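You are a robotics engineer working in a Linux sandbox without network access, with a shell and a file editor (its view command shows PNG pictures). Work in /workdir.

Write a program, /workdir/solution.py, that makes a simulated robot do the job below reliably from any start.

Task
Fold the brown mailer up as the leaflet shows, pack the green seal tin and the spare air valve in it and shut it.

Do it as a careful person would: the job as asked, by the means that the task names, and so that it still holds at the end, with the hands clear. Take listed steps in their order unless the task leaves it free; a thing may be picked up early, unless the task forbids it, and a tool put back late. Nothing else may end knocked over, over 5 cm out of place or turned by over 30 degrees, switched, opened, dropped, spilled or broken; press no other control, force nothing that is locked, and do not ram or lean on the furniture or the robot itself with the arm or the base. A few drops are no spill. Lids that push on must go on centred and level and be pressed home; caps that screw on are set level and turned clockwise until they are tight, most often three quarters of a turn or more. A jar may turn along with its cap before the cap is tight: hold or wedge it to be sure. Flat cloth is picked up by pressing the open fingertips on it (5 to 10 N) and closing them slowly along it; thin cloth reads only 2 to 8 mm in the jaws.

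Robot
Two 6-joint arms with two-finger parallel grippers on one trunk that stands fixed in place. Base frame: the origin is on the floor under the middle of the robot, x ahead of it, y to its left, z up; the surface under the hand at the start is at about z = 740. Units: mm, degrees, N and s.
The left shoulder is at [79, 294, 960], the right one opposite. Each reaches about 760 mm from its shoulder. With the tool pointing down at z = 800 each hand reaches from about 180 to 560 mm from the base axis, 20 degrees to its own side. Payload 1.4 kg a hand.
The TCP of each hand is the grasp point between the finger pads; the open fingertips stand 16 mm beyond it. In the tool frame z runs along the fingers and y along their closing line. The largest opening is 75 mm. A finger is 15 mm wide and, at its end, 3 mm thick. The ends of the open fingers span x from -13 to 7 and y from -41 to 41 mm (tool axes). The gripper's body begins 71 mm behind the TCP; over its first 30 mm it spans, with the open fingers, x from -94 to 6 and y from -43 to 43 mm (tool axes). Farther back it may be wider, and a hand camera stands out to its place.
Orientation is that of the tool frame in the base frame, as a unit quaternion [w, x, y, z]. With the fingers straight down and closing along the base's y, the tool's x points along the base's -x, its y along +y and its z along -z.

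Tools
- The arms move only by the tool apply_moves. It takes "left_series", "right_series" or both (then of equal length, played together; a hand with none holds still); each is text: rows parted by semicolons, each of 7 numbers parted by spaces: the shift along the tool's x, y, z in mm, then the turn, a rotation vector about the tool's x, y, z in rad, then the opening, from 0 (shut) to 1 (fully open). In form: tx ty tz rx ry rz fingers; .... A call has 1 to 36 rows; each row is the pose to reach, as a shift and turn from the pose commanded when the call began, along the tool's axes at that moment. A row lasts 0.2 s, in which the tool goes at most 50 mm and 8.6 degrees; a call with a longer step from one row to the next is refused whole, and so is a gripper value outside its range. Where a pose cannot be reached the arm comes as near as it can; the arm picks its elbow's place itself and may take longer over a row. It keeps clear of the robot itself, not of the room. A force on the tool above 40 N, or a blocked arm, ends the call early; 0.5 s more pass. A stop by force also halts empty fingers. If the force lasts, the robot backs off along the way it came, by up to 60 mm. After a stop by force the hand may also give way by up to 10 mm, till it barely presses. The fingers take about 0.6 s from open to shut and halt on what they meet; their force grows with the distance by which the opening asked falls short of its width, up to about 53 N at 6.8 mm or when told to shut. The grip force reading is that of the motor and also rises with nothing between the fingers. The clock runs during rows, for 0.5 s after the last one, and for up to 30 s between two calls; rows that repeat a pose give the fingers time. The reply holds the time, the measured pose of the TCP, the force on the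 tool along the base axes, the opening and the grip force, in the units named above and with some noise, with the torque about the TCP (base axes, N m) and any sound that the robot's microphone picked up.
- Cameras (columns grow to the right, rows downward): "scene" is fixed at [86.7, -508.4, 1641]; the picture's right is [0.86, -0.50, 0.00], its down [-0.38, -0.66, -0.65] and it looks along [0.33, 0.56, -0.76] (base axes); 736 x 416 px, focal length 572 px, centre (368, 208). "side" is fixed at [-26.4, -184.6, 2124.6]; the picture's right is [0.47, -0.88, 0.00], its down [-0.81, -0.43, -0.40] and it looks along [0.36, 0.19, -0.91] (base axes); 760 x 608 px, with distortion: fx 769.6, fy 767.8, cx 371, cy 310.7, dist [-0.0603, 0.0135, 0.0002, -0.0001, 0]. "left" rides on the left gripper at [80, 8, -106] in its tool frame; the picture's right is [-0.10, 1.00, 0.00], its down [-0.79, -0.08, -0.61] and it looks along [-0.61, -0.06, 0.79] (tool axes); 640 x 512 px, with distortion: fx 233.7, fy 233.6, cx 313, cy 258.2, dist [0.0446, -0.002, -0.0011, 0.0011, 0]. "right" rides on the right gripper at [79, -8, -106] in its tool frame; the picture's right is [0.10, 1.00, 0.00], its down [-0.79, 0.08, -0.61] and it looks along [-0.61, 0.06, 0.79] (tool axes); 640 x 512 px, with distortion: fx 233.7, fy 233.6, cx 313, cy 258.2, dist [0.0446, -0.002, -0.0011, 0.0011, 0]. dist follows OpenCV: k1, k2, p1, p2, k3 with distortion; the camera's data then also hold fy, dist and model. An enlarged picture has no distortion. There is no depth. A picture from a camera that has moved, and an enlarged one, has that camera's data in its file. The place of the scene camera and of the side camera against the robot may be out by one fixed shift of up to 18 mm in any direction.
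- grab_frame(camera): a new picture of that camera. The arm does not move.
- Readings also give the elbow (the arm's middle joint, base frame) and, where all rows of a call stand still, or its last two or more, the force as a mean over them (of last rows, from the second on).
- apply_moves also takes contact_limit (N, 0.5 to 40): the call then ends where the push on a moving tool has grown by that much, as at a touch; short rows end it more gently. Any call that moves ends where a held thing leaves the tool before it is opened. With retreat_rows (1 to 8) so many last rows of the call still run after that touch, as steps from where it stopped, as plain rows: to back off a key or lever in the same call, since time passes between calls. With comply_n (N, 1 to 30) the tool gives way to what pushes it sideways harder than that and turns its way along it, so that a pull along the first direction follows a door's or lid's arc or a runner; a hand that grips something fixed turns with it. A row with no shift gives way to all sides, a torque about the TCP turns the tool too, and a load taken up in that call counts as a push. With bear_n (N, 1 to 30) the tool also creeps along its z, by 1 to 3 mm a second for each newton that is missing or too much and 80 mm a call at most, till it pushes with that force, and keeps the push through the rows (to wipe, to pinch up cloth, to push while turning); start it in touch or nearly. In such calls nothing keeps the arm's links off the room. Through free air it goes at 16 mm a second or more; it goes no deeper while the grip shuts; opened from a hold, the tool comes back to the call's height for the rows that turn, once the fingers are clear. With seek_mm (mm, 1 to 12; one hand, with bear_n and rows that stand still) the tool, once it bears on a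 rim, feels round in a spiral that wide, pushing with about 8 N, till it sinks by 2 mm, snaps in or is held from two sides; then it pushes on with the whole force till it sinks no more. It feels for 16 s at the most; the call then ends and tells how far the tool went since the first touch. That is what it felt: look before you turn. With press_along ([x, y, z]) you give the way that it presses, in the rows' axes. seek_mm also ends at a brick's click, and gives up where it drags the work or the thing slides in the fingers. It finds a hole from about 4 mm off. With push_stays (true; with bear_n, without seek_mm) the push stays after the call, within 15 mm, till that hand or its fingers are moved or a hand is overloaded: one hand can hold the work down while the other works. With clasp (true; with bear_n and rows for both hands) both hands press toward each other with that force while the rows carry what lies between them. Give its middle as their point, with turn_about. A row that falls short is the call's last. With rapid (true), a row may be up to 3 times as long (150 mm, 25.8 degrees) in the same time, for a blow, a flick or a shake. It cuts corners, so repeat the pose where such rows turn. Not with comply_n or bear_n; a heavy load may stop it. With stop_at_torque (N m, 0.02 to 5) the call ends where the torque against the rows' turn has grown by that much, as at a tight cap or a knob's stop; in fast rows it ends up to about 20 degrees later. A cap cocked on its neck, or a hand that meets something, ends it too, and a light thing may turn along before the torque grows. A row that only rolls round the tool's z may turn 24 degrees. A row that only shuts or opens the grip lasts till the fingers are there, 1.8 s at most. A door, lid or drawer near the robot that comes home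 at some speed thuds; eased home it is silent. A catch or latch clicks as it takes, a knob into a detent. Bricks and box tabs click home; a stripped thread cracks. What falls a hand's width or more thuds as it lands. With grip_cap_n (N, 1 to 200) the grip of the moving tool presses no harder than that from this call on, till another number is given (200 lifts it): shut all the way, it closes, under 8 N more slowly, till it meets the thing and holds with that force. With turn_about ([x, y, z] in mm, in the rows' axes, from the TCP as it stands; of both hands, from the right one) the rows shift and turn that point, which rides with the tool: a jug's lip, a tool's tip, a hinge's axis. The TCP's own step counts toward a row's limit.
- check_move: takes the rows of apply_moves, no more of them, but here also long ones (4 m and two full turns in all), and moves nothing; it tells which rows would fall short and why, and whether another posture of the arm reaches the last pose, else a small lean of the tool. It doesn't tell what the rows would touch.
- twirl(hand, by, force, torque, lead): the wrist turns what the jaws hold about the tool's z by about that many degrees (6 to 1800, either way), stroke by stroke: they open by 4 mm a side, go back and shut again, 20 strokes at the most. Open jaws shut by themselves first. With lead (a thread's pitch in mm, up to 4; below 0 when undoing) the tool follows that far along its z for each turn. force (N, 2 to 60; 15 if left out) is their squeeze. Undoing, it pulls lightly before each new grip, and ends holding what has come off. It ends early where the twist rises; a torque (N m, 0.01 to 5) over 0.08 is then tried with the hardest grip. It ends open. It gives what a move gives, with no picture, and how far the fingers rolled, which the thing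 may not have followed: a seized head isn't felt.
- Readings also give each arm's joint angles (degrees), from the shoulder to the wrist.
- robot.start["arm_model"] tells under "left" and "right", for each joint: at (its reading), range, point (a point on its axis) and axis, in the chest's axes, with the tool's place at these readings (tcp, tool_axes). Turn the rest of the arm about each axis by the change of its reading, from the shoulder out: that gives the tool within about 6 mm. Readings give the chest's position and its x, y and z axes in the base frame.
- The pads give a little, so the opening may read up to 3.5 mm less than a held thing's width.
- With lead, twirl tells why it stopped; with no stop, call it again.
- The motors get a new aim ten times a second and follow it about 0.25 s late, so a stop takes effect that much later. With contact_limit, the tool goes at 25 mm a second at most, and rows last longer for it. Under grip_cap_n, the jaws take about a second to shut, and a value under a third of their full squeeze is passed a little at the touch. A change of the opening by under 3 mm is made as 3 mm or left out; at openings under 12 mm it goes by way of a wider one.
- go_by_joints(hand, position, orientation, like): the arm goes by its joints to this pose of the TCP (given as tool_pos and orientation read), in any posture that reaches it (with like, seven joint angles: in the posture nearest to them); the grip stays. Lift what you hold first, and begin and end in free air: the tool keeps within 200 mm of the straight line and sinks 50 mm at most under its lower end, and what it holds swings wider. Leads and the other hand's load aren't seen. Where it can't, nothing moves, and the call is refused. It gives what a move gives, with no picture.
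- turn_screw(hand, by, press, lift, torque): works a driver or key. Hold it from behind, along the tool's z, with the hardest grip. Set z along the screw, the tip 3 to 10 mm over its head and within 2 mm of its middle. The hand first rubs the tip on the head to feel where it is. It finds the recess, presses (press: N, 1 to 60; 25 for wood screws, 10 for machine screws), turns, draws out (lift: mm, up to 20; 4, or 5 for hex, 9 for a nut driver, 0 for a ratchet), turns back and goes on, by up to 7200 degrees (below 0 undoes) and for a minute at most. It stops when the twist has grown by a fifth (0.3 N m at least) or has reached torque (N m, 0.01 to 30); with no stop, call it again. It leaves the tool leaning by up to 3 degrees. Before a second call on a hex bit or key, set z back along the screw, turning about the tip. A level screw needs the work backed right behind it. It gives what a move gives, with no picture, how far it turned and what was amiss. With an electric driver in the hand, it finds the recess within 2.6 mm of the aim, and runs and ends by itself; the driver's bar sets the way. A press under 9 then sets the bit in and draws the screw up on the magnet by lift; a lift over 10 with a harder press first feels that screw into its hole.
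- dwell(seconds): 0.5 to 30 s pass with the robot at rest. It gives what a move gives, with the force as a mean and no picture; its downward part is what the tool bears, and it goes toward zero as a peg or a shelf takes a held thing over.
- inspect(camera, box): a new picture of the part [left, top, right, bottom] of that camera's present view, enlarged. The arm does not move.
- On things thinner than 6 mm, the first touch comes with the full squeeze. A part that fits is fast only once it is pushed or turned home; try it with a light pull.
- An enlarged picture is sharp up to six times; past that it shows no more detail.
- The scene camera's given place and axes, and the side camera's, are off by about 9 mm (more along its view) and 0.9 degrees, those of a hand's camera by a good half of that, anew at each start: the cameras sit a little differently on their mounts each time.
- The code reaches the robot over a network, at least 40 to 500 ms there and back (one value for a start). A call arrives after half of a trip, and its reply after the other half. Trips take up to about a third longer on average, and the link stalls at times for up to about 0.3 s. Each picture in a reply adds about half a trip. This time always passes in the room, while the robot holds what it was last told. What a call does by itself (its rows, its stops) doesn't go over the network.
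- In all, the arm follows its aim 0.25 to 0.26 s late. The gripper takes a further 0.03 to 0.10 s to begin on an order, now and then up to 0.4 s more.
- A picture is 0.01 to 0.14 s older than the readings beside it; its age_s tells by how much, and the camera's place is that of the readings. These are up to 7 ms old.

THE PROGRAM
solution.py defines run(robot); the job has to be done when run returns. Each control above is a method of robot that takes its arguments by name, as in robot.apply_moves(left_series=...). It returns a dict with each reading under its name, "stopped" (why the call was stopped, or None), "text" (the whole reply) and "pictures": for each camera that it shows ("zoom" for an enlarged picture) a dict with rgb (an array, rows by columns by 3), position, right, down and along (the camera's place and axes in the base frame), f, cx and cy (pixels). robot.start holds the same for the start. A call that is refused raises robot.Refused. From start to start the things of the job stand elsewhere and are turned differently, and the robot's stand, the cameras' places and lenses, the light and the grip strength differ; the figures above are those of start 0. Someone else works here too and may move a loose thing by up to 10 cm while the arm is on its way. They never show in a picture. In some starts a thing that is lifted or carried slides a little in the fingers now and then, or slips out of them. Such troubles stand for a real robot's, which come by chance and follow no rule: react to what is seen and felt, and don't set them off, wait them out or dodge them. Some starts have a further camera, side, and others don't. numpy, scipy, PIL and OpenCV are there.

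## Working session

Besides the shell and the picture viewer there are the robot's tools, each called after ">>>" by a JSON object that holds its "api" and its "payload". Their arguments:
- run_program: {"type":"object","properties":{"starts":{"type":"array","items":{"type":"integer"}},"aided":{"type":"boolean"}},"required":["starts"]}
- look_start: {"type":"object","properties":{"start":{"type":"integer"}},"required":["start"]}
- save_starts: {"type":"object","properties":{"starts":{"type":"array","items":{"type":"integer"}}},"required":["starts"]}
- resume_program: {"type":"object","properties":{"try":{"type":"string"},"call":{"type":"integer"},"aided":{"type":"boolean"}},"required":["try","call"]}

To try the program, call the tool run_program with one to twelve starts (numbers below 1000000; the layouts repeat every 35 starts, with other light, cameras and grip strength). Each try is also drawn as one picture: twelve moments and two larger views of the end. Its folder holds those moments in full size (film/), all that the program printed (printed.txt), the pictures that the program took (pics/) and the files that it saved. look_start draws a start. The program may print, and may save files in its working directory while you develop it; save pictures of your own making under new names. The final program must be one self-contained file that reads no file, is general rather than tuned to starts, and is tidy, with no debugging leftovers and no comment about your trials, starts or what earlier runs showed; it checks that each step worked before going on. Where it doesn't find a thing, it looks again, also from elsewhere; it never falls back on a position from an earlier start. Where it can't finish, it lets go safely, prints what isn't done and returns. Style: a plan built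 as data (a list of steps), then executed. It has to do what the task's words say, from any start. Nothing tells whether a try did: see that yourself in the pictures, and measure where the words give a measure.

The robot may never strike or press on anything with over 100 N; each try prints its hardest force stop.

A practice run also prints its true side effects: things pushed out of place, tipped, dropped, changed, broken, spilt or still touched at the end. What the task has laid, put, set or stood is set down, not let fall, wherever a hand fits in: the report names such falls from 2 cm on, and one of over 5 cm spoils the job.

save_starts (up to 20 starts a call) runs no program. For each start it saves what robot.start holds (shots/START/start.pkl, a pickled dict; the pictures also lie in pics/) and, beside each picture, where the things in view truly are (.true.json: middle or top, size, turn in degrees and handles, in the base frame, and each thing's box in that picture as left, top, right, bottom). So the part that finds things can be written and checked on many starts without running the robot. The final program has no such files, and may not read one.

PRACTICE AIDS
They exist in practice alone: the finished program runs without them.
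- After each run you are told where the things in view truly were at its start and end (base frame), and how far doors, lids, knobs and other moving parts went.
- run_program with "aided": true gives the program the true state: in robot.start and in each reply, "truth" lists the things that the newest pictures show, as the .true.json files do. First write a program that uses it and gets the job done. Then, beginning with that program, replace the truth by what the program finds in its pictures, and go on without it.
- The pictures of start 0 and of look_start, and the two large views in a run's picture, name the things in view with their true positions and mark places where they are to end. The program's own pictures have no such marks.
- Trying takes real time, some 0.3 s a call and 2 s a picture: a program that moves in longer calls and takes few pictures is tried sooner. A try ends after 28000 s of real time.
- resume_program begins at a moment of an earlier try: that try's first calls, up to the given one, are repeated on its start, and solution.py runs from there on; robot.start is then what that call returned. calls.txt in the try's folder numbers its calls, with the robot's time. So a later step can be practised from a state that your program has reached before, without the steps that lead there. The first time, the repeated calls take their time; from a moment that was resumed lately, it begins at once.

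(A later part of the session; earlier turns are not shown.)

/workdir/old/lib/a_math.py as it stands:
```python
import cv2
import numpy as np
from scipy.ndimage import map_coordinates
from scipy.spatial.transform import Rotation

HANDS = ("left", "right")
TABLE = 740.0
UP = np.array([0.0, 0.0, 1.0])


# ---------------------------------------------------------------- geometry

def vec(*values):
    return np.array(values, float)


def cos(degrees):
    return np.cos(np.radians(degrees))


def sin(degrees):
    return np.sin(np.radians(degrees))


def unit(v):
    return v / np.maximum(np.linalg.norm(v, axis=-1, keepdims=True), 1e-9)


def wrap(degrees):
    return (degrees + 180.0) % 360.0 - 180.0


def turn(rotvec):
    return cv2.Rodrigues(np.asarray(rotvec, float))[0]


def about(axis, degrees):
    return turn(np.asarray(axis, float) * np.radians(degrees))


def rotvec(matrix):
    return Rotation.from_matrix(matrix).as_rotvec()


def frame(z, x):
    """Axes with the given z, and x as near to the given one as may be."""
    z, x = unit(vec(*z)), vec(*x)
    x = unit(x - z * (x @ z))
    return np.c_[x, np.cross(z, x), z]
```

```bash
cd /workdir && cat lib/a_math.py lib/b_arm.py
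```

```text
"""Folds a flat mailer into a box with two arms, packs a tin and a valve in it and shuts it."""
from dataclasses import dataclass

import cv2
import numpy as np
from scipy.ndimage import map_coordinates
from scipy.optimize import least_squares
from scipy.spatial.transform import Rotation

LEFT, RIGHT = HANDS = ("left", "right")
SIDE = {LEFT: -1, RIGHT: 1}
OTHER = {LEFT: RIGHT, RIGHT: LEFT}
TIN, VALVE = "tin", "valve"
SIZE = {TIN: np.array([53.0, 53.0]), VALVE: np.array([31.0, 68.0])}
TABLE = 740.0
UP = np.array([0.0, 0.0, 1.0])


class Failed(Exception):
    """A step has not had its effect."""


def require(condition, complaint):
    if not condition:
        raise Failed(complaint)


# ---------------------------------------------------------------- geometry (mm, degrees)

def vec(*values):
    return np.array(values, float)


def cos(degrees):
    return np.cos(np.radians(degrees))


def sin(degrees):
    return np.sin(np.radians(degrees))


def heading(v):
    return np.degrees(np.arctan2(v[1], v[0]))


def level(degrees):
    return vec(cos(degrees), sin(degrees), 0)


def unit(v):
    return v / np.maximum(np.linalg.norm(v, axis=-1, keepdims=True), 1e-9)


def wrap(degrees):
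    return (degrees + 180.0) % 360.0 - 180.0


def turn(rotvec):
    return cv2.Rodrigues(np.asarray(rotvec, float))[0]


def about(axis, degrees):
    return turn(np.asarray(axis, float) * np.radians(degrees))


def rotvec(matrix):
    return Rotation.from_matrix(matrix).as_rotvec()


def frame(z, x):
    """Axes with the given z, and x as near to the given one as may be."""
    z, x = unit(vec(*z)), vec(*x)
    x = unit(x - z * (x @ z))
    return np.c_[x, np.cross(z, x), z]


def refine(residuals, x, mean, spread, scale, rounds=3):
    """Robust Gauss-Newton steps under a Gaussian prior; gives the estimate and its information."""
    prior = np.diag(spread ** -2.0)
    for _ in range(rounds):
        r = residuals(x)
        J = np.array([(residuals(x + 0.01 * e) - r) / 0.01 for e in np.eye(len(x))]).T
        weight = 1 / (scale ** 2 + r ** 2)
        information = J.T @ (J * weight[:, None]) + prior
        x = x - np.linalg.solve(information, J.T @ (weight * r) + prior @ (x - mean))
    return x, information


# ---------------------------------------------------------------- the arms

UPPER_ARM, FOREARM, WRIST_LINK, SHOULDER_OFFSET, ELBOW_BEND = 264.0, 252.2, 74.1, 20.0, 13.8
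WRIST_IN_TOOL = vec(-44, 0, -166.2)
TIP = vec(-1, 0, 16)
JOINT_LOW, JOINT_HIGH = vec(-140, -80, 20, -86, -84, -115), vec(140, 116, 170, 86, 84, 115)
FRICTION_LAG = vec(0.0, 0.35, 0.35, 0.75, 0.65, 0.7)
STIFFNESS = vec(300, 200, 200, 17, 17, 12)
# Joint offsets (degrees), give of shoulder, elbow and wrist under weight, tool offset (mm).
CALIBRATION_SPREAD = vec(1, 1.5, 1.5, 2.5, 2.5, 3, 0.3, 0.6, 0.8, 1.5, 1.5, 1.5)


class Arm:
    """Kinematics of one arm, with what is known of its errors. Joint angles are in degrees."""

    def __init__(self, hand):
        self.hand = hand
        self.shoulder = vec(60, -300 * SIDE[hand], 960)
        self.calibration = np.zeros(len(CALIBRATION_SPREAD))
        self.mount = np.zeros(6)
        self.command = None
        self.adrift = False
        self.aim = None
        self.of = TIP
        self.push = np.zeros(3)
        self.opening = 1.0
        self.lead = np.zeros(6)
        self.trim = np.zeros(6)

    def solve(self, p, R):
        w = p + R @ WRIST_IN_TOOL - self.shoulder
        yaw = heading(w)
        out, across, z = level(yaw), level(yaw + 90), R[:, 2]
        lean = np.degrees(np.arctan2(z @ out, z[2])) % 360
        side = np.degrees(np.arcsin(np.clip(z @ across, -1, 1)))
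        r, h = w @ out - SHOULDER_OFFSET - WRIST_LINK * sin(lean), w[2] - WRIST_LINK * cos(lean)
        bend = (r * r + h * h - UPPER_ARM ** 2 - FOREARM ** 2) / (2 * UPPER_ARM * FOREARM)
        elbow = np.degrees(np.arccos(np.clip(bend, -1, 1)))
        lift = np.degrees(np.arctan2(r, h) - np.arctan2(FOREARM * sin(elbow), UPPER_ARM + FOREARM * cos(elbow)))
        x = out * cos(lean) - UP * sin(lean)
        roll = np.degrees(np.arctan2(R[:, 0] @ np.cross(z, x), R[:, 0] @ x))
        return vec(yaw, lift, elbow + ELBOW_BEND, lean - lift - elbow - ELBOW_BEND, side, roll)

    def chain(self, q):
        """The places of shoulder, elbow, forearm's end and wrist, and the tool's axes."""
        out, across = level(q[0]), level(q[0] + 90)
        points, lean = [self.shoulder + SHOULDER_OFFSET * out], q[1] + q[2] + q[3]
        for length, angle in ((UPPER_ARM, q[1]), (FOREARM, q[1] + q[2] - ELBOW_BEND), (WRIST_LINK, lean)):
            points.append(points[-1] + length * (out * sin(angle) + UP * cos(angle)))
        z = (out * sin(lean) + UP * cos(lean)) * cos(q[4]) + across * sin(q[4])
        x = out * cos(lean) - UP * sin(lean)
        x = x * cos(q[5]) + np.cross(z, x) * sin(q[5])
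        return np.array(points), np.c_[x, np.cross(z, x), z]

    def forward(self, q):
        points, R = self.chain(q)
        return points[3] - R @ WRIST_IN_TOOL, R

    def error(self, q, calibration):
        points, R = self.chain(q)
        reach = (np.r_[points, [points[3] + 56 * R[:, 2]]] @ level(q[0])) / 100
        load = [sum(mass * (reach[at] - reach[joint]) for at, mass in ((1, 1.0), (2, 0.8), (4, 1.0)) if at > joint)
                for joint in range(3)]
        return calibration[:6] + np.r_[0, calibration[6:9] * (load - vec(10, 4, 0)), 0, 0]

    def true_pose(self, q, calibration=None):
        """Where the tool really is when the motors read q."""
        calibration = self.calibration if calibration is None else calibration
        p, R = self.forward(q + self.error(q, calibration))
        return p + R @ calibration[9:], R

    def motors(self, p, R):
        """The motor readings at which the tool really is at this pose."""
        q = self.solve(p - R @ self.calibration[9:], R)
        return q - self.error(q - self.calibration[:6], self.calibration)

    def strain(self, q, push, of):
        """How far the soft joints must be sent beyond q for a point of the tool to push with this force."""
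        if not push.any():
            return np.zeros(6)
        tips = np.array([p + R @ of for p, R in map(self.forward, [q, *(q + 0.1 * np.eye(6))])])
        torque = (tips[1:] - tips[0]) @ push / 1000 / np.radians(0.1)
        return np.degrees(torque / STIFFNESS)


class Pose:
    """A tool pose in the base frame, the fingers' opening in mm (None keeps it) and the fingertip's push in N."""

    def __init__(self, point, axes, gap=None, of=TIP, push=(0, 0, 0)):
        self.p, self.R, self.gap, self.of, self.push = point - axes @ of, axes, gap, of, vec(*push)

    def at(self, of):
        return self.p + self.R @ of

    @property
    def tip(self):
        return self.at(self.of)

    def moved(self, shift=(0, 0, 0), gap=None, push=(0, 0, 0)):
        return Pose(self.tip + shift, self.R, self.gap if gap is None else gap, self.of, push)

    def turned(self, centre, rotation, gap=None, push=(0, 0, 0)):
        return Pose(centre + rotation @ (self.tip - centre), rotation @ self.R, gap, self.of, push)


class Body:
    """Moves both arms through true poses and keeps their readings."""

    def __init__(self, robot):
        self.robot = robot
        self.arms = {hand: Arm(hand) for hand in HANDS}
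        self.reply = robot.start
        self.clicks = 0
        for hand, arm in self.arms.items():
            arm.opening = self.gap(hand) / 75
            self.resync(hand)

    def reading(self, hand):
        w, x, y, z = self.reply[hand + "_orientation"]
        return vec(*self.reply[hand + "_tool_pos"]), Rotation.from_quat([x, y, z, w]).as_matrix()

    def joints(self, hand):
        return self.arms[hand].solve(*self.reading(hand))

    def pose(self, hand):
        arm = self.arms[hand]
        p, R = arm.true_pose(self.joints(hand))
        return Pose(p + R @ arm.of, R, of=arm.of)

    def aimed(self, hand):
        arm = self.arms[hand]
        p, R = arm.true_pose(arm.aim)
        return Pose(p + R @ arm.of, R, of=arm.of, push=arm.push)

    def lag(self, hand):
        """How far the fingertip stands from where it was sent."""
        return self.pose(hand).tip - self.aimed(hand).tip

    def gap(self, hand):
        return self.reply[hand + "_finger_gap"]

    def resync(self, hand):
        arm = self.arms[hand]
        arm.command, arm.aim = self.reading(hand), self.joints(hand)
        arm.lead, arm.push = np.zeros(6), np.zeros(3)

    def jump(self, hand, pose):
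        """Goes to a pose in free air by the joints, which also fixes the commanded pose."""
        arm = self.arms[hand]
        q = arm.motors(pose.p, pose.R)
        p, R = arm.forward(q)
        x, y, z, w = Rotation.from_matrix(R).as_quat()
        self.take(self.robot.go_by_joints(hand=hand, position=[float(v) for v in p],
                                          orientation=[float(v) for v in (w, x, y, z)]))
        arm.command, arm.aim, arm.lead, arm.push, arm.adrift = (p, R), q, np.zeros(6), np.zeros(3), False

    def rows(self, paths, step, swing):
        """Cuts the paths into rows of joint angles and openings, played together."""
        now = {hand: (self.aimed(hand), self.arms[hand].opening) for hand in paths}
        rows = {hand: [] for hand in paths}
        for i in range(max(map(len, paths.values()))):
            legs, count = {}, 1
            for hand, path in paths.items():
                (a, opening), b, arm = now[hand], path[min(i, len(path) - 1)], self.arms[hand]
                qa, qb = arm.motors(a.p, a.R), arm.motors(b.p, b.R)
                turned = rotvec(a.R.T @ b.R)
                way, angle = np.linalg.norm(b.tip - a.at(b.of)), np.degrees(np.linalg.norm(turned))
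                if swing:
                    stations = [arm.forward(qa + f * (qb - qa)) for f in np.linspace(0, 1, 7)]
                    way = 6 * max(np.linalg.norm(v[0] - u[0]) for u, v in zip(stations, stations[1:]))
                    angle = 6 * np.degrees(max(np.linalg.norm(rotvec(u[1].T @ v[1])) for u, v in zip(stations, stations[1:])))
                change = np.linalg.norm(b.push - a.push)
                count = max(count, int(np.ceil(max(way / step, angle / 6.5, change / (4 + step / 4)))))
                now[hand] = b, opening if b.gap is None else b.gap / 75
                legs[hand] = a, b, qa, qb, turned, opening
            for hand, (a, b, qa, qb, turned, opening) in legs.items():
                for f in np.arange(1, count + 1) / count:
                    at = Pose(a.at(b.of) + f * (b.tip - a.at(b.of)), a.R @ turn(f * turned), of=b.of)
                    q = qa + f * (qb - qa) if swing else self.arms[hand].motors(at.p, at.R)
                    rows[hand].append((q, opening + f * (now[hand][1] - opening), a.push + f * (b.push - a.push), b.of))
        return rows

    def move(self, paths, step=25, swing=False, hold=0, **options):
        """Leads the fingertips along straight lines (or, with swing, by the joints)."""
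        paths = {hand: path if isinstance(path, list) else [path] for hand, path in paths.items()}
        for hand in paths:
            if swing and self.arms[hand].adrift:
                self.jump(hand, self.pose(hand))
        rows = {hand: row + row[-1:] * hold for hand, row in self.rows(paths, step, swing).items()}
        sent = {}
        for hand, row in rows.items():
            arm, sent[hand] = self.arms[hand], []
            before, lead = arm.aim, arm.lead
            for q, opening, push, arm.of in row:
                lead = np.clip(lead + 3 * (q - before), -FRICTION_LAG, FRICTION_LAG)
                sent[hand].append((arm.forward(q + lead + arm.trim + arm.strain(q, push, arm.of)), opening, q, lead, push))
                before = q
        self.play(sent, options)

    def play(self, sent, options):
        while any(sent.values()):
            count = min(36, *map(len, sent.values()))
            for hand, row in sent.items():
                R0 = self.arms[hand].command[1]
                count = min([count] + [i for i in range(1, count) if np.trace(R0.T @ row[i][0][1]) < -0.6])
            series = {}
            for hand, row in sent.items():
                p0, R0 = self.arms[hand].command
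                lines, last = [], (p0, R0)
                for (p, R), opening, *_ in row[:count]:
                    shift, turned = p - last[0], rotvec(last[1].T @ R)
                    part = min(1, 49 / (np.linalg.norm(shift) + 1e-9), 0.148 / (np.linalg.norm(turned) + 1e-9))
                    last = last[0] + part * shift, last[1] @ turn(part * turned)
                    numbers = *(R0.T @ (last[0] - p0)), *rotvec(R0.T @ last[1]), np.clip(opening, 0, 1)
                    lines.append(" ".join(f"{v:.5f}" for v in numbers))
                series[hand + "_series"] = "; ".join(lines)
                arm = self.arms[hand]
                arm.command, (_, arm.opening, arm.aim, arm.lead, arm.push) = last, row[count - 1]
            self.take(self.robot.apply_moves(**series, **options))
            for hand in sent:
                self.arms[hand].adrift |= hand + " hand out of reach" in self.reply["text"]
            stopped = self.reply["stopped"]
            if stopped:
                for hand in sent:
                    self.resync(hand)
                require("held thing" in stopped, stopped)
                count = max(1, min(count, int(stopped.split("row ")[1].split()[0])))
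            sent = {hand: row[count:] for hand, row in sent.items()}

    def take(self, reply):
        self.reply = reply
        self.clicks += any("heard" in line and "click" in line for line in reply["text"].splitlines())

    def wait(self, seconds):
        self.take(self.robot.dwell(seconds=seconds))

    def settle(self, *hands, within=1.0):
        """Trims the commands till the free fingertips stand where they were sent."""
        for _ in range(4):
            off = [hand for hand in hands if np.linalg.norm(self.lag(hand)) > within]
            if not off:
                return
            for hand in off:
                arm = self.arms[hand]
                arm.trim = np.clip(arm.trim + 0.9 * (arm.aim - self.joints(hand)), -3, 3)
            self.move({hand: self.aimed(hand) for hand in off})
```

```bash
cd /workdir && cat lib/c_view.py lib/d_mailer.py
```

```text
# ---------------------------------------------------------------- pictures

CELL = 3.0
MAP_X, MAP_Y = np.arange(0, 950, CELL), np.arange(-800, 800, CELL)
LEAFLET_WIDTH, LEAFLET_HEIGHT, LEAFLET_LEAN = 420, 297, 27
MOUNT_SPREAD = vec(5, 5, 5, 0.5, 0.5, 0.5)
FINGER_DEPTH = vec(1.7, 0, -2.9, 0, 0, 0)
FINGER_SLANT = vec((-10.8, 10.9), (-14.6, 6.9), (-20.1, -0.1), (-25.8, -9.1), (-32.3, -19.1), (-38.2, -28.1), (-43.1, -35.1))
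FINGER_BACK = vec((2.4, 11.9), (3.6, 4.9), (5.0, -3.1), (6.4, -11.1), (9.5, -19.1), (13.7, -29.1), (17.8, -39.1), (21.5, -48.1))


class View:
    """A picture with its camera's lens and place, and which of its pixels show card, table or the green tin."""

    def __init__(self, picture):
        self.focal = vec(picture["f"], picture.get("fy", picture["f"]))
        self.centre = vec(picture["cx"], picture["cy"])
        self.dist = vec(*picture.get("dist", (0, 0, 0, 0, 0)))
        u, _, v = np.linalg.svd(np.c_[picture["right"], picture["down"], picture["along"]])
        self.place = vec(*picture["position"]), u @ v
        red, green, blue = cv2.split(cv2.GaussianBlur(np.asarray(picture["rgb"], np.float32), (0, 0), 0.6))
        tint = (red - blue) / (red + blue + 20)
        self.tint = tint - np.median(tint[abs(tint - 0.02) < 0.1])
        self.warmth = self.tint * (red + blue + 20)
        self.light = np.maximum(np.maximum(red, green), blue)
        self.green = (2 * green - red - blue) / (2 * green + red + blue + 40) > 0.08
        self.card = (self.tint > 0.09) & ~self.green
        self.table = (self.tint < -0.08) & (self.tint > -0.36) & ~self.green
        self.evidence = np.select([self.card, self.table], [1.0, -1.0], -0.1).astype(np.float32)

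    def project(self, points, place=None):
        p, R = place or self.place
        local = (points - p) @ R
        depth = np.maximum(local[..., 2], 1e-3)
        x, y = np.clip(local[..., 0] / depth, -2.5, 2.5), np.clip(local[..., 1] / depth, -2.5, 2.5)
        k1, k2, p1, p2, k3 = self.dist
        r2 = x * x + y * y
        k = 1 + r2 * (k1 + r2 * (k2 + r2 * k3))
        bent = x * k + 2 * p1 * x * y + p2 * (r2 + 2 * x * x), y * k + p1 * (r2 + 2 * y * y) + 2 * p2 * x * y
        return np.stack(bent, -1) * self.focal + self.centre

    def normals(self, points, tangents, place=None):
        uv = self.project(points, place)
        along = unit(self.project(points + tangents, place) - uv)
        return uv, np.c_[-along[:, 1], along[:, 0]]

    def from_above(self, height, *images):
        """The images as maps of the plane at this height over the table (rows along y, columns along x)."""
        uv = self.project(np.stack(np.broadcast_arrays(MAP_X, MAP_Y[:, None], TABLE + height), -1))
        return [np.nan_to_num(sample(image, uv)) for image in images]


def sample(image, uv):
    return map_coordinates(np.asarray(image, np.float32), [uv[..., 1], uv[..., 0]], order=1, cval=np.nan)


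def peaks(scores, offsets, least):
    """For each row, the offset of its best score to a part of a step, and whether it counts."""
    scores = np.nan_to_num(scores)
    best = scores.argmax(1)
    at, rows = np.clip(best, 1, scores.shape[1] - 2), np.arange(len(best))
    a, b, c = scores[rows, at - 1], scores[rows, at], scores[rows, at + 1]
    part = np.clip(0.5 * (a - c) / np.minimum(a - 2 * b + c, -1e-6), -0.5, 0.5)
    return offsets[at] + part * (offsets[1] - offsets[0]), (b > least) & (at == best)


def displaced(place, change):
    p, R = place
    return p + change[:3], turn(np.radians(change[3:6])) @ R


def finger_outline(gap):
    points, tangents = [], []
    for side in (-1, 1):
        slant = np.c_[FINGER_SLANT[:, 0], np.full(len(FINGER_SLANT), side * gap / 2), FINGER_SLANT[:, 1]]
        back = np.c_[np.full(len(FINGER_BACK), 7.0), side * (gap / 2 + FINGER_BACK[:, 0]), FINGER_BACK[:, 1]]
        for line, sense in ((slant, side), (back, -side)):
            for a, b in zip(line, line[1:]):
                points += [a + f * (b - a) for f in (0.125, 0.375, 0.625, 0.875)]
                tangents += [sense * unit(b - a)] * 4
        points += [vec(7, side * (gap / 2 + y), 14.7) for y in (1.2, 1.4, 1.6, 1.8)]
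        tangents += [vec(0, -1, 0)] * 4
    return np.array(points), np.array(tangents)


def fit_mount(view, nominal, gap):
    """How the hand camera really sits, from the outline of the open fingers; None if they aren't clear."""
    points, tangents = finger_outline(gap)
    mount = np.zeros(6)
    for reach in (22, 12, 6, 3, 2):
        uv, normals = view.normals(points, tangents, displaced(nominal, mount))
        offsets = np.arange(-reach - 3, reach + 3.1, 0.5)
        line = sample(view.light, uv[:, None] + normals[:, None] * offsets[:, None])
        dark_inside = line[:, 2:-10] < np.minimum(100, 0.7 * line[:, 10:-2])
        shift, found = peaks((line[:, 7:-5] - line[:, 5:-7]) * dark_inside, offsets[6:-6], 12)
        seen = uv + normals * shift[:, None]

        def residuals(x):
            return ((view.project(points, displaced(nominal, x)) - seen) * normals).sum(1)[found]

        mount, _ = refine(residuals, mount, 0, MOUNT_SPREAD, reach / 5)
    return mount + FINGER_DEPTH if found.sum() > 85 and np.median(abs(residuals(mount))) < 0.35 else None


def blobs(mask):
    """The connected parts of a map as arrays of their cells' places, largest first."""
    count, labels, stats, _ = cv2.connectedComponentsWithStats(mask.astype(np.uint8), connectivity=4)
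    for label in sorted(range(1, count), key=lambda i: -stats[i, cv2.CC_STAT_AREA]):
        if stats[label, cv2.CC_STAT_AREA] >= 50:
            rows, columns = np.nonzero(labels == label)
            yield np.c_[MAP_X[columns], MAP_Y[rows]], labels == label


def find_table(views):
    """How far ahead the near edge of the table lies."""
    votes = sum(view.from_above(0, view.table)[0] for view in views)
    cells, _ = next(blobs(cv2.morphologyEx(np.uint8(votes > 0.5), cv2.MORPH_OPEN, np.ones((5, 5)))), ((), None))
    require(len(cells) > 10000, "the table is not in view")
    return np.percentile([cells[cells[:, 1] == y, 0].min() for y in np.unique(cells[:, 1])[::5]], 30)


def find_leaflet(view, edge):
    """The right end of the white leaflet's lower edge and the way it leans; None if it isn't in view."""
    white = ~view.table & (view.tint < 0.1) & (view.light > np.median(view.light[view.table]))
    table, white = view.from_above(0, view.table, white)
    allowed = (abs(MAP_X - edge - 320) < 160) & (abs(MAP_Y[:, None] - 200) < 250)
    cells, found = np.stack(np.meshgrid(*[np.arange(-150, 151) * CELL] * 2), -1), []
    for facing in range(-24, 25, 3):
        depth, along = cells @ level(facing)[:2], cells @ level(facing + 90)[:2]
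        near, within = ((depth > -rim) & (depth < 60) & (along > -rim) & (along < LEAFLET_WIDTH) for rim in (30, 0))
        scores = (cv2.filter2D(white - table, -1, np.float32(within)) + cv2.filter2D(table - white, -1, np.float32(near & ~within)))
        _, score, _, (column, row) = cv2.minMaxLoc(scores * allowed / near.sum())
        found.append((score, MAP_X[column], MAP_Y[row], facing))
    score, x, y, facing = max(found)
    return (vec(x, y, TABLE), facing) if score > 0.3 else None


def find_thing(view, name):
    """Middle and heading of the tin or the valve where it lies clear in the picture, else None."""
    ground = view.table | view.card
    thing, ground = view.from_above(10, view.green if name == TIN else ~ground & ~view.green, ground)
    thing = cv2.morphologyEx(np.uint8(thing > 0.5), cv2.MORPH_CLOSE, np.ones((3, 3)))
    thing = cv2.morphologyEx(thing, cv2.MORPH_OPEN, np.ones((3, 3)))
    found = []
    for cells, mask in blobs(thing):
        if len(cells) < 700:
            rim = (cv2.dilate(np.uint8(mask), np.ones((7, 7))) - cv2.dilate(np.uint8(mask), np.ones((3, 3)))) > 0
            (_, _), sides, _ = cv2.minAreaRect(np.float32(cells))
            middle = cv2.convexHull(np.float32(cells))
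            moments = cv2.moments(middle)
            centre = vec(moments["m10"], moments["m01"]) / max(moments["m00"], 1)
            camera = view.place[0]
            smear = 19 * np.linalg.norm(centre - camera[:2]) / (camera[2] - TABLE)
            excess = np.sort(sides) + CELL - SIZE[name]
            if ground[rim].mean() > 0.85 and excess.min() > -9 and excess.max() < 9 + smear and smear < 35:
                yaw = heading((moments["mu20"] - moments["mu02"], 2 * moments["mu11"])) / 2
                found.append((smear, centre, yaw))
    return min(found, key=lambda each: each[0]) if found else None


# ---------------------------------------------------------------- the mailer
# Its frame: origin on the table under the middle of the base, x to its right, y toward the lid.

BOARD = 3.0
BACK_CREASE, FRONT_CREASE, LID_CREASE = vec(0, 51.5, 1.5), vec(0, -51.5, 1.5), vec(0, 51.5, 62.5)
BLANK_MIDDLE, BLANK_RADIUS = vec(0, 35, 0), 240.0
CAMERA_SPREAD = vec(0.8, 0.8, 0.8, 0.25, 0.25, 0.25)


def blank_panels():
    """Name -> (parent, point on the crease, axis of folding up, outline in the flat blank)."""
    def both(half):
        return half + [(-x, y) for x, y in half[::-1]]

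    panels = {
        "base": (None, (0, 51.5), (-1, 0), both([(93.3, -51.5), (93.3, 51.5)])),
        "front": ("base", (0, -51.5), (-1, 0), both([(4, -103), (9, -107), (10.7, -112.8), (91, -112.8), (91, -51.5)])),
        "back": ("base", (0, 51.5), (1, 0), both([(91, 51.5), (91, 113.4)])),
        "lid": ("back", (0, 112.5), (1, 0), both([(83, 112.5), (83, 213.6)])),
        "flap": ("lid", (0, 212), (1, 0), both([(77.8, 212), (77.8, 249), (75.3, 258.6), (67.8, 265.8), (58, 268.4)])),
    }
    ear = [(90, 55.2), (134.5, 55.2), (138, 58.7), (138, 95.2), (113.6, 109.3), (90, 110.8)]
    wing = [(82, 116.5), (91.5, 117.6), (101, 120.7), (110, 127.4), (121, 139.3), (134.6, 158.8), (134.6, 188.5), (82, 207.3)]
    for hand, s in SIDE.items():
        for name, parent, hinge, outline in (
                ("front ear", "front", 90, [(x, -y) for x, y in ear]),
                ("back ear", "back", 90, ear),
                ("wing", "lid", 82, wing),
                ("outer", "base", 93.3, [(93.3, -53.2), (155, -53.2), (155, 53.2), (93.3, 53.2)]),
                ("top", hand + " outer", 154.4, [(154.4, -48.8), (161.1, -48.8), (161.1, 48.8), (154.4, 48.8)]),
                ("inner", hand + " top", 161.1, [(161.1, -48.6), (221, -46.1), (221, 46.1), (161.1, 48.6)])):
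            panels[f"{hand} {name}"] = parent, (s * hinge, 0), (0, -s), [(s * x, y) for x, y in outline]
    return panels


def panel_rim(outline, step=5.0):
    """Rows of point and tangent round both faces of a panel."""
    corners = np.c_[vec(*outline), np.zeros(len(outline))]
    rows = [np.r_[a + f * (b - a), unit(b - a)] for a, b in zip(corners, np.roll(corners, -1, 0))
            for f in np.linspace(0, 1, max(1, int(np.linalg.norm(b - a) / step)), endpoint=False)]
    return np.array([rows + vec(0, 0, z, 0, 0, 0) for z in (-BOARD / 2, BOARD / 2)])


PANELS = blank_panels()
RIMS = {name: panel_rim(panel[3]) for name, panel in PANELS.items()}


class Mailer:
    """Where the mailer lies and how far each crease is folded. While tipped, it lies on its back wall."""

    def __init__(self, place, angles=None, tipped=False):
        self.place, self.tipped = vec(*place), tipped
        self.angles = {**dict.fromkeys(PANELS, 0.0), **(angles or {})}

    def changed(self, values, names=()):
        return Mailer(values[:3], {**self.angles, **dict(zip(names, values[3:]))}, self.tipped)

    @property
    def axes(self):
        return about(UP, self.place[2])

    def point(self, local):
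        return vec(*self.place[:2], TABLE) + self.axes @ local

    def local(self, point):
        return (point - self.point((0, 0, 0))) @ self.axes

    def tool(self, hand, point, along, camera, gap=None, push=(0, 0, 0), of=TIP):
        """A tool pose from the fingertip's place, the fingers' direction and the camera's side; mirrored for the left."""
        mirror = vec(SIDE[hand], 1, 1)
        axes = self.axes @ frame(mirror * along, mirror * camera)
        return Pose(self.point(mirror * point), axes, gap, of, self.axes @ (mirror * push))

    def rims(self):
        """For each panel, the points and tangents round its faces in the base frame."""
        frames, rims = {None: (self.axes, self.point((0, 0, BOARD / 2)))}, []
        angles = {**self.angles, "base": self.angles["back"] * self.tipped}
        for name, (parent, hinge, axis, _) in PANELS.items():
            (R, p), hinge, fold = frames[parent], vec(*hinge, 0), about((*axis, 0), angles[name])
            R, p = frames[name] = R @ fold, p + R @ (hinge - fold @ hinge)
            rims.append(np.concatenate([p + RIMS[name][..., :3] @ R.T, RIMS[name][..., 3:] @ R.T], -1))
        return rims

    def outline(self):
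        rows = np.concatenate([rim.reshape(-1, 6) for rim in self.rims()])
        return rows[:, :3], rows[:, 3:]

    def silhouette(self, shape, project):
        mask, rims = np.zeros(shape, np.uint8), self.rims()
        pixels = np.int32(np.round(8 * project(np.concatenate([rim.reshape(-1, 6)[:, :3] for rim in rims]))))
        for faces in np.split(pixels, np.cumsum([2 * rim.shape[1] for rim in rims])[:-1]):
            cv2.fillConvexPoly(mask, cv2.convexHull(faces), 1, shift=3)
        return mask

    def agreement(self, views):
        return sum(float((view.evidence * self.silhouette(view.card.shape, view.project)).sum()) for view in views)


def match_blank(evidence, yaws):
    """The flat blank that best explains a map of the table, and which share of it is seen."""
    half, best = int((BLANK_RADIUS + 90) / CELL), (-np.inf, None)
    padded = np.pad(np.float32(evidence), half)
    for yaw in yaws:
        inside = Mailer((0, 0, yaw)).silhouette((2 * half + 1,) * 2, lambda points: points[:, :2] / CELL + half)
        template = np.float32(2.0 * inside - cv2.dilate(inside, np.ones((21, 21))))
        _, score, _, (column, row) = cv2.minMaxLoc(cv2.matchTemplate(padded, template, cv2.TM_CCORR))
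        if score / inside.sum() > best[0]:
            best = score / inside.sum(), Mailer((MAP_X[column], MAP_Y[row], wrap(yaw)))
    return best[1], best[0]


def find_edges(view, mailer, place, reach):
    """Which outline points lie on the silhouette, with their outward normals and where the picture has them."""
    uv, normals = view.normals(*mailer.outline(), place)
    mask = mailer.silhouette(view.card.shape, lambda points: view.project(points, place))
    index, uv, normals = np.tile(np.arange(len(uv)), 2), np.r_[uv, uv], np.r_[normals, -normals]
    free = (sample(mask, uv + 1.8 * normals) < 0.1) & (sample(mask, uv + 5 * normals) < 0.1)
    index, uv, normals = index[free], uv[free], normals[free]
    offsets = np.arange(-reach - 3, reach + 3.1, 0.5)
    spots = uv[:, None] + normals[:, None] * offsets[:, None]
    warmth, tint, light = (sample(image, spots) for image in (view.warmth, view.tint, view.light))
    background = (tint[:, 12:] < -0.06) | ((tint[:, 12:] < 0.05) & (light[:, 12:] > 110))
    contrast = (warmth[:, 5:-7] - warmth[:, 7:-5]) * (tint[:, 2:-10] > 0.07) * background
    shift, found = peaks(contrast * np.exp(-(offsets[6:-6] / reach) ** 2 / 2), offsets[6:-6], 4)
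    return index[found], normals[found], (uv + normals * shift[:, None])[found]


def fit_camera(view, mailer):
    """The camera's true place against the mailer, with its information; None where the edges don't fit."""
    change, points = np.zeros(6), mailer.outline()[0]
    for reach in (22, 13, 7, 4, 3):
        index, normals, seen = find_edges(view, mailer, displaced(view.place, change), reach)
        if len(index) < 60:
            return None

        def residuals(x):
            return ((view.project(points[index], displaced(view.place, x)) - seen) * normals).sum(1)

        change, information = refine(residuals, change, 0, vec(30, 30, 30, 10, 10, 10), reach / 6)
    return (displaced(view.place, change), information) if np.median(abs(residuals(change))) < 0.5 else None


def fit_mailer(views, guess, loose):
    """The mailer as the pictures show it. The loose creases may be far from the guess, the others a little."""
    names = [*loose, *(name for name, angle in guess.angles.items() if angle and name not in loose)]
    x = np.r_[guess.place, [guess.angles[name] for name in names]]
    spread = np.r_[15, 15, 8, np.full(len(loose), 30), np.full(len(names) - len(loose), 4)]
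    start = x.copy()
    for scale in (0.5, 0.25, 0.1):
        for i in range(3 + len(loose)):
            trials = [x + step * scale * spread[i] * np.eye(len(x))[i] for step in (0, -1, 1, -2, 2, -3, 3, -4, 4)]
            x = max(trials, key=lambda y: guess.changed(y, names).agreement(views) - 15 * np.sum(((y - start) / spread) ** 2))
    count = len(x)
    start, x = (np.r_[y, np.zeros(6 * len(views))] for y in (start, x))
    spread = np.r_[spread, np.tile(CAMERA_SPREAD, len(views))]
    for reach in (10, 6, 4, 3):
        def places(y):
            return [displaced(view.place, change) for view, change in zip(views, y[count:].reshape(-1, 6))]

        edges = [find_edges(view, guess.changed(x, names), place, reach) for view, place in zip(views, places(x))]

        def residuals(y):
            points = guess.changed(y, names).outline()[0]
            return np.concatenate([((view.project(points[index], place) - seen) * normals).sum(1) / 3
                                   for view, place, (index, normals, seen) in zip(views, places(y), edges)])

        require(sum(len(index) for index, _, _ in edges) > 50, "the mailer is not in view")
        x, information = refine(residuals, x, start, spread, reach / 6, 2)
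    mailer = guess.changed(x, names)
    masks = [mailer.silhouette(view.card.shape, lambda p: view.project(p, place)) > 0 for view, place in zip(views, places(x))]
    wrong, right = (sum(getattr(view, kind)[mask].sum() for view, mask in zip(views, masks)) for kind in ("table", "card"))
    mailer.misfit, mailer.sigma, mailer.changes = wrong / (right + 1), dict(zip(names, np.sqrt(np.diag(np.linalg.inv(information)))[3:])), x[count:].reshape(-1, 6)
    return mailer
```

```bash
cd /workdir && cat lib/e_eyes.py lib/f_poses.py lib/g_room.py lib/i_plan.py
```

```text
# ---------------------------------------------------------------- the hands' cameras

class Eyes:
    """Takes pictures with the hands' cameras and calibrates the arms on the flat blank."""

    def __init__(self, body):
        self.body = body
        self.nominal = {}
        self.sightings = []

    def grab(self, camera):
        return View(self.body.robot.grab_frame(camera=camera)["pictures"][camera])

    def look(self, hand):
        """A picture whose camera stands where the calibration puts it, with the motor angles."""
        view, arm = self.grab(hand), self.body.arms[hand]
        place, axes = view.place
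        if hand not in self.nominal:
            p, R = self.body.reading(hand)
            self.nominal[hand] = R.T @ (place - p), R.T @ axes
        R = axes @ self.nominal[hand][1].T
        view.q = arm.solve(place - R @ self.nominal[hand][0], R)
        view.place = self.camera(hand, view.q)
        return view

    def camera(self, hand, q, calibration=None):
        arm = self.body.arms[hand]
        p, R = arm.true_pose(q, calibration)
        offset, axes = displaced(self.nominal[hand], arm.mount)
        return p + R @ offset, R @ axes

    def find_mount(self, hand, view):
        mount = fit_mount(view, self.nominal[hand], self.body.gap(hand))
        if mount is not None:
            self.body.arms[hand].mount = mount
            view.place = self.camera(hand, view.q)
        return mount is not None

    def sight_blank(self, hand, view, blank):
        """Adds one picture of the flat blank to the calibration, and corrects the blank's place."""
        evidence, = view.from_above(BOARD, 1.0 * view.card - view.table)
        apparent, share = match_blank(evidence, blank.place[2] + np.arange(-14, 15, 2))
        fit = fit_camera(view, apparent) if share > 0.2 else None
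        if fit is not None:
            (p, R), information = fit
            spread = np.linalg.inv(information) + np.diag(vec(0.5, 0.5, 0.5, 0.15, 0.15, 0.15) ** 2)
            weight = np.linalg.cholesky(np.linalg.inv(spread)).T
            self.sightings.append((hand, view.q, apparent.local(p), apparent.axes.T @ R, weight))
            self.calibrate(blank)

    def misses(self, x):
        """For each sighting, how far these calibrations and this place of the blank miss it, in its own spreads."""
        count, rows = len(CALIBRATION_SPREAD), []
        blank = Mailer(x[2 * count:])
        for hand, q, place, axes, weight in self.sightings:
            p, R = self.camera(hand, q, x[count * HANDS.index(hand):][:count])
            rows.append(weight @ np.r_[p - blank.point(place), np.degrees(rotvec(R @ (blank.axes @ axes).T))])
        return np.array(rows)

    def calibrate(self, blank):
        left, right = (self.body.arms[hand] for hand in HANDS)
        x = np.r_[left.calibration, right.calibration, blank.place]
        spread = 3 * np.r_[CALIBRATION_SPREAD, CALIBRATION_SPREAD, 50, 50, 20]
        x, _ = refine(lambda y: self.misses(y).ravel() / 3, x, np.r_[0 * x[:-3], blank.place], spread, 1.0)
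        left.calibration, right.calibration, blank.place = np.split(x, [len(CALIBRATION_SPREAD), len(x) - 3])
        self.miss = np.sqrt((self.misses(x) ** 2).mean(1))


# ---------------------------------------------------------------- poses of the hands
# Those that take a hand are written for the right one and mirrored for the left.

X_AXIS = vec(1, 0, 0)
PACKING_LEAN = 26


def pointing(point, camera, lean, gap=None, push=(0, 0, 0)):
    """Fingers down, leaning toward the camera, which stands at this heading from them."""
    side = level(camera)
    return Pose(point, frame(-side * sin(lean) - UP * cos(lean), side), gap, push=push)


def lookout(hand, x, y, gap=75):
    """Open fingers that point at this place on the table from the hand's own side."""
    s = SIDE[hand]
    return Pose(vec(x - 95, y - 170 * s, TABLE + 150), frame((0.35, 0.55 * s, -0.75), (-0.5, -0.8 * s, 0)), gap)


def calibration_tour(hand, x, y):
    s = -SIDE[hand]
    for ahead, aside, height, yaw, inward, forward in (
            (0, 20, 110, 0, 0, 0), (0, 40, 50, -45, 0, 0), (-20, 40, 50, 0, 35, 0), (0, 20, 50, 90, 30, 0),
            (0, 40, 50, 60, 0, 0), (20, 40, 50, 0, -5, 35), (-60, 70, 50, 20, -15, -5), (-30, 90, 60, -10, 50, 10)):
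        axes = about(X_AXIS, -s * inward) @ about((0, 1, 0), -forward) @ about(UP, -s * yaw) @ np.diag([-1.0, 1, -1])
        yield Pose(vec(np.clip(x, 350, 410) + ahead, s * (aside + max(s * y, -20)), TABLE + height), axes, 75)


def back_pin(m, height, press=0, y=92, lean=52):
    """A shut fingertip that pins the back wall to the table."""
    return m.tool(RIGHT, (15, y, height), (-0.25, -sin(lean), -cos(lean)), X_AXIS, 0, (0, -press / 8, -press), vec(-1, 3, 16))


def lifter(m, y, height, pitch=-3, inward=0, press=0, lean=0):
    """A shut fingertip at the blank's front edge."""
    along = (-sin(lean), sin(pitch) * cos(lean), -cos(pitch) * cos(lean))
    return m.tool(RIGHT, (25, y, height), along, X_AXIS, 0, (0, inward, -press), vec(-1, -3, 16))


def lifter_on_arc(m, angle, radius=164.3, pitch=-3, radial=0, along=0, lean=0, floor=-2):
    """The same fingertip on its way round the back crease."""
    return lifter(m, BACK_CREASE[1] - radius * cos(angle), floor + radius * sin(angle), pitch,
                  radial * cos(angle) + along * sin(angle), radial * sin(angle) - along * cos(angle), lean)


def front_grip(m, hand, angle, gap=None, press=0, up=33, x=20, lean=44, tipped=0):
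    """Jaws on the front wall, which stands at this angle to the table."""
    rise = vec(0, -cos(angle), sin(angle))
    foot = BACK_CREASE + vec(x, -103 * cos(tipped), 103 * sin(tipped))
    return m.tool(hand, foot + up * rise, -rise * cos(lean) - X_AXIS * sin(lean), X_AXIS, gap, (0, 0, -press))


def leaning(m, hand, point, outward, forward, camera, gap=0, push=(0, 0, 0)):
    along = (-np.tan(np.radians(outward)), np.tan(np.radians(forward)), -1)
    return m.tool(hand, point, along, level(camera), gap, push)


def ear_pusher(m, hand, end, angle, forward, camera, radius, height, force=0):
    """A shut fingertip behind the front (end -1) or back (end 1) ear, folded so far."""
    point = (90 + radius * cos(angle) + 8 * sin(angle), end * (51.5 - radius * sin(angle) + 8 * cos(angle)), height)
    return leaning(m, hand, point, 48, forward, camera, push=force * vec(-sin(angle), -end * cos(angle), 0))


def straddle(m, hand, x, height, outward=0, gap=0, push=(0, 0, 0), forward=30, y=-16):
    """Jaws across a side wall, placed by the inner fingertip."""
    pose = leaning(m, hand, (x, y, height), outward, forward, -90, gap, push)
    across = pose.R[:, 1] * np.sign(pose.R[:, 1] @ m.axes[:, 0] * SIDE[hand])
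    return pose.moved(across * gap / 2, push=pose.push)


def side_raiser(m, hand, angle, outward, gap, force=1.5):
    """The inner fingertip under the side flap, raised so far."""
    x, height = 93.3 + 92 * cos(angle) + 4 * sin(angle), 1.5 + 92 * sin(angle) - 4 * cos(angle)
    return straddle(m, hand, x, height, outward, gap, force * vec(-sin(angle), 0, cos(angle)))


def side_roller(m, hand, angle, outward, gap, force=3):
    """The inner fingertip on the inner wall, rolled so far over the outer one."""
    centre = vec(np.interp(angle, (0, 180), (93.3, 86.6)), np.interp(angle, (0, 90, 180), (63, 66, 63)))
    x, height = centre + 33 * vec(-sin(angle), cos(angle)) + 2.5 * vec(cos(angle), sin(angle))
    return straddle(m, hand, x, height, outward, gap, -force * vec(cos(angle), 0, sin(angle)))


def side_grip(m, hand, height, gap=0, press=0, forward=32, y=-16):
    """Jaws centred on a standing side wall."""
    return straddle(m, hand, 90 - gap / 2, height, 0, gap, (0, 0, -press), forward, y)


def rails(m, hand, y, height, gap, press=0, x=97):
    """The fingers' slanted sides on the top edges of both ears; pressed down, they erect front and back."""
    return m.tool(hand, (x, y, height), (-sin(56), 0, -cos(56)), UP, gap, (0, 0, -press), vec(-23, 0, -5))


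def packer(m, hand, x, y, height):
    """Jaws that carry a thing over or into the box."""
    return m.tool(hand, (x, y, height), (0, sin(PACKING_LEAN), -cos(PACKING_LEAN)), (0, -1, 0))


def lid_grip(m, hand, flap, up, x, lean, gap=None, press=0):
    """Jaws on the tuck flap, folded so far, over the upright lid; below the crease they hold the lid too."""
    rise = vec(0, -sin(flap), cos(flap))
    return m.tool(hand, LID_CREASE + vec(x, 0, 99.5) + up * rise, -rise * cos(lean) - X_AXIS * sin(lean), X_AXIS, gap, (0, 0, -press))


def wing_pusher(m, hand, angle, radius=32, behind=7, up=62, force=0):
    """A shut fingertip behind a wing of the upright lid, folded so far."""
    point = LID_CREASE + vec(82 + radius * cos(angle) + behind * sin(angle), behind * cos(angle) - radius * sin(angle), up)
    return m.tool(hand, point, (-sin(58), 0, -cos(58)), (0, -0.3, 1), 0, force * vec(-sin(angle), -cos(angle), 0))


def roof_grip(m, hand, lid, flap, gap=None, above=0, press=0):
    """Upright jaws over the flap's crease, the front fingertip on the flap and the other on the lid."""
    tip = LID_CREASE + 99.5 * vec(0, -sin(lid), cos(lid)) + 38 * vec(0, -sin(lid + flap), cos(lid + flap))
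    tip = tip + (2 + above) * vec(0, cos(lid + flap), sin(lid + flap))
    if gap is None:
        gap = ((LID_CREASE - tip) @ vec(0, cos(lid), sin(lid)) + BOARD / 2) / cos(lid)
    return m.tool(hand, tip + vec(5, gap / 2, 0), (-sin(32), 0, -cos(32)), X_AXIS, gap, (0, 0, -press), vec(6, 0, 16))


# ---------------------------------------------------------------- where to work

STAND_FRONT, STAND_TOP = 150, 930
HAND_BALLS = vec((80, 0, -122, 20), (-75, 40, -65, 25), (-75, -40, -65, 25), (-15, 40, -65, 22), (-15, -40, -65, 22), (0, 0, 5, 12))
WALLS_UP = {"front": 90, "back": 60}
BOXED = {"front": 90, "back": 90, **{f"{hand} {part}": 90 for hand in HANDS for part in ("front ear", "back ear", "outer", "top", "inner")}}


def blank_poses(m):
    return {LEFT: [lifter(m, -119, 0), lifter(m, -180, 150, 10), lifter_on_arc(m, 45, 105, 55, lean=15), lifter_on_arc(m, 133, 66, 8, lean=15)],
            RIGHT: [back_pin(m, 3), back_pin(m, 130, y=150, lean=25), front_grip(m, RIGHT, 82, up=100, x=42, lean=24, tipped=82),
                    front_grip(m, RIGHT, 138, x=42, lean=24)]}


def ear_poses(m, hand):
    return [leaning(m, hand, (170, 92, 22), 48, 10, -90), leaning(m, hand, (150, 48, 30), 48, 38, 5),
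            ear_pusher(m, hand, -1, 0, 12, 0, 37, 36), ear_pusher(m, hand, -1, 140, 0, 0, 37, 36), ear_pusher(m, hand, 1, 145, 21, 9, 31, 28)]


def side_poses(m, hand):
    return [straddle(m, hand, 250, 70, 52), straddle(m, hand, 240, 14, 52), side_raiser(m, hand, 88, 48, 40), side_grip(m, hand, 100, 30, y=-56)]


def wing_poses(m, hand):
    return [wing_pusher(m, hand, 0, 90, 20), wing_pusher(m, hand, 0), wing_pusher(m, hand, 160), lid_grip(m, hand, 0, -8, 55, 35),
            lid_grip(m, hand, 0, 50, 100, 45), packer(m, hand, 30, -30, 92), packer(m, hand, 30, -11, 11)]


# Name -> (the place wished for, the least distance from the table's edge, the mailer's shape, the hands' farthest poses).
STATIONS = {
    "blank": ((410, -45, 183), 85, {}, blank_poses),
    "left ears": ((415, -140, -90), 80, WALLS_UP,
                  lambda m: {LEFT: ear_poses(m, LEFT), RIGHT: [front_grip(m, RIGHT, 90, x=42, lean=24)]}),
    "right side": ((415, -5, -90), 80, WALLS_UP,
                   lambda m: {RIGHT: ear_poses(m, RIGHT) + side_poses(m, RIGHT),
                              LEFT: [front_grip(m, LEFT, 90), rails(m, LEFT, 0, 100, 75, x=120), rails(m, LEFT, 4, 53, 28)]}),
    "left side": ((420, -90, -87), 80, WALLS_UP, lambda m: {LEFT: side_poses(m, LEFT), RIGHT: [side_grip(m, RIGHT, 36)]}),
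    "wings": ((415, -5, -89), 80, BOXED, lambda m: {hand: wing_poses(m, hand) for hand in HANDS}),
    "flap": ((435, -35, -108), 80, BOXED,
             lambda m: {RIGHT: [lid_grip(m, RIGHT, 80, 24, 30, 30), roof_grip(m, RIGHT, 0, 46, 44, above=25)]}),
}


class Room:
    """What the arms have to mind: the table's edge, the leaflet, the robot's stand and their own limits."""

    def __init__(self, arms, edge, corner, facing):
        self.arms, self.edge, self.corner = arms, edge, corner
        self.leaflet_axes = about(UP, facing) @ about((0, 1, 0), LEAFLET_LEAN)

    def leaflet_gap(self, points):
        depth, along, up = ((points - self.corner) @ self.leaflet_axes).T
        return np.linalg.norm([np.minimum(depth, 0), np.minimum(along, 0), np.maximum(up - LEAFLET_HEIGHT, 0)], axis=0) - np.maximum(
            np.minimum(depth, along), 0)

    def clearance(self, hand, pose):
        """Millimetres that the hand and wrist have to spare at this pose; a degree in a joint counts for 2.5."""
        arm = self.arms[hand]
        q = arm.solve(pose.p, pose.R)
        (_, _, forearm, wrist), _ = arm.chain(q)
        housing = wrist - 60 * (level(q[0]) * cos(q[1:4].sum()) - UP * sin(q[1:4].sum()))
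        balls = np.r_[pose.p + HAND_BALLS[:, :3] @ pose.R.T, [wrist, housing, forearm]]
        radii = np.r_[HAND_BALLS[:, 3], 30, 35, 42]
        stand = np.maximum(balls[:, 0] - STAND_FRONT, balls[:, 2] - STAND_TOP) + 10
        joints = 2.5 * min((q - JOINT_LOW).min(), (JOINT_HIGH - q).min())
        stretch = 2 * (UPPER_ARM + FOREARM) * (1 - cos((q[2] - ELBOW_BEND) / 2))
        return min(joints, stretch, (np.minimum(self.leaflet_gap(balls), stand) - radii).min())

    def spare(self, name, place):
        """The clearances of the mailer and the hands when it stands here for the work of this station."""
        _, inset, angles, poses = STATIONS[name]
        m = Mailer(place, angles)
        hands = [self.clearance(hand, pose) for hand, each in poses(m).items() for pose in each]
        return vec(*hands, self.leaflet_gap(m.outline()[0]).min() + 10, 40 + 2 * (place[0] - self.edge - inset))

    def station(self, name):
        """The place nearest to the wished one that leaves enough to spare."""
        wish = vec(*STATIONS[name][0])

        def shortfalls(place):
            return np.r_[np.maximum(40 - self.spare(name, place), 0), (place - wish) * (0.15, 0.08, 0.5)]

        starts = [wish + (x, y, yaw) for x in (0, -45) for y in (0, -110, 45) for yaw in (0, 6)]
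        start = min(starts, key=lambda place: np.linalg.norm(shortfalls(place)))
        return least_squares(shortfalls, start, x_scale=(20, 20, 4), max_nfev=12).x


# ---------------------------------------------------------------- the plan

@dataclass
class Step:
    name: str
    action: object
    arguments: tuple = ()
    tries: int = 3


PLAN = [
    Step("find the blank and calibrate", Job.survey),
    Step("make room: the valve", Job.clear, (VALVE,), 5),
    Step("make room: the tin", Job.clear, (TIN,), 5),
    Step("turn the blank", Job.turn_blank),
    Step("raise the back wall", Job.raise_back),
    Step("raise the front wall", Job.raise_front),
    Step("fold the left ears in", Job.fold_ears, (LEFT, "left ears")),
    Step("fold the right ears in", Job.fold_ears, (RIGHT, "right side")),
    Step("raise and lock the right side", Job.lock_first_side, (RIGHT,)),
    Step("raise and lock the left side", Job.lock_second_side, (LEFT,)),
    Step("pack the valve", Job.pack, (VALVE, 33), 5),
    Step("pack the tin", Job.pack, (TIN, 25), 5),
    Step("fold the right wing", Job.fold_wing, (RIGHT,)),
    Step("fold the left wing", Job.fold_wing, (LEFT,)),
    Step("fold the tuck flap", Job.fold_flap, (RIGHT,)),
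    Step("tuck the flap in", Job.tuck_flap, (RIGHT,)),
    Step("press the lid home", Job.press_lid, (RIGHT,)),
]


def carry_out(step, job, refusal):
    for _ in range(step.tries):
        try:
            step.action(job, *step.arguments)
            return True
        except (Failed, refusal) as trouble:
            print(f"{step.name}: {trouble}")
        try:
            job.let_go()
        except (Failed, refusal) as trouble:
            print(f"letting go: {trouble}")
    return False


def run(robot):
    job = Job(robot)
    for number, step in enumerate(PLAN):
        if not carry_out(step, job, robot.Refused):
            print("Not done:", "; ".join(rest.name for rest in PLAN[number:]))
            return
    print("The mailer is folded, packed and shut.")
```

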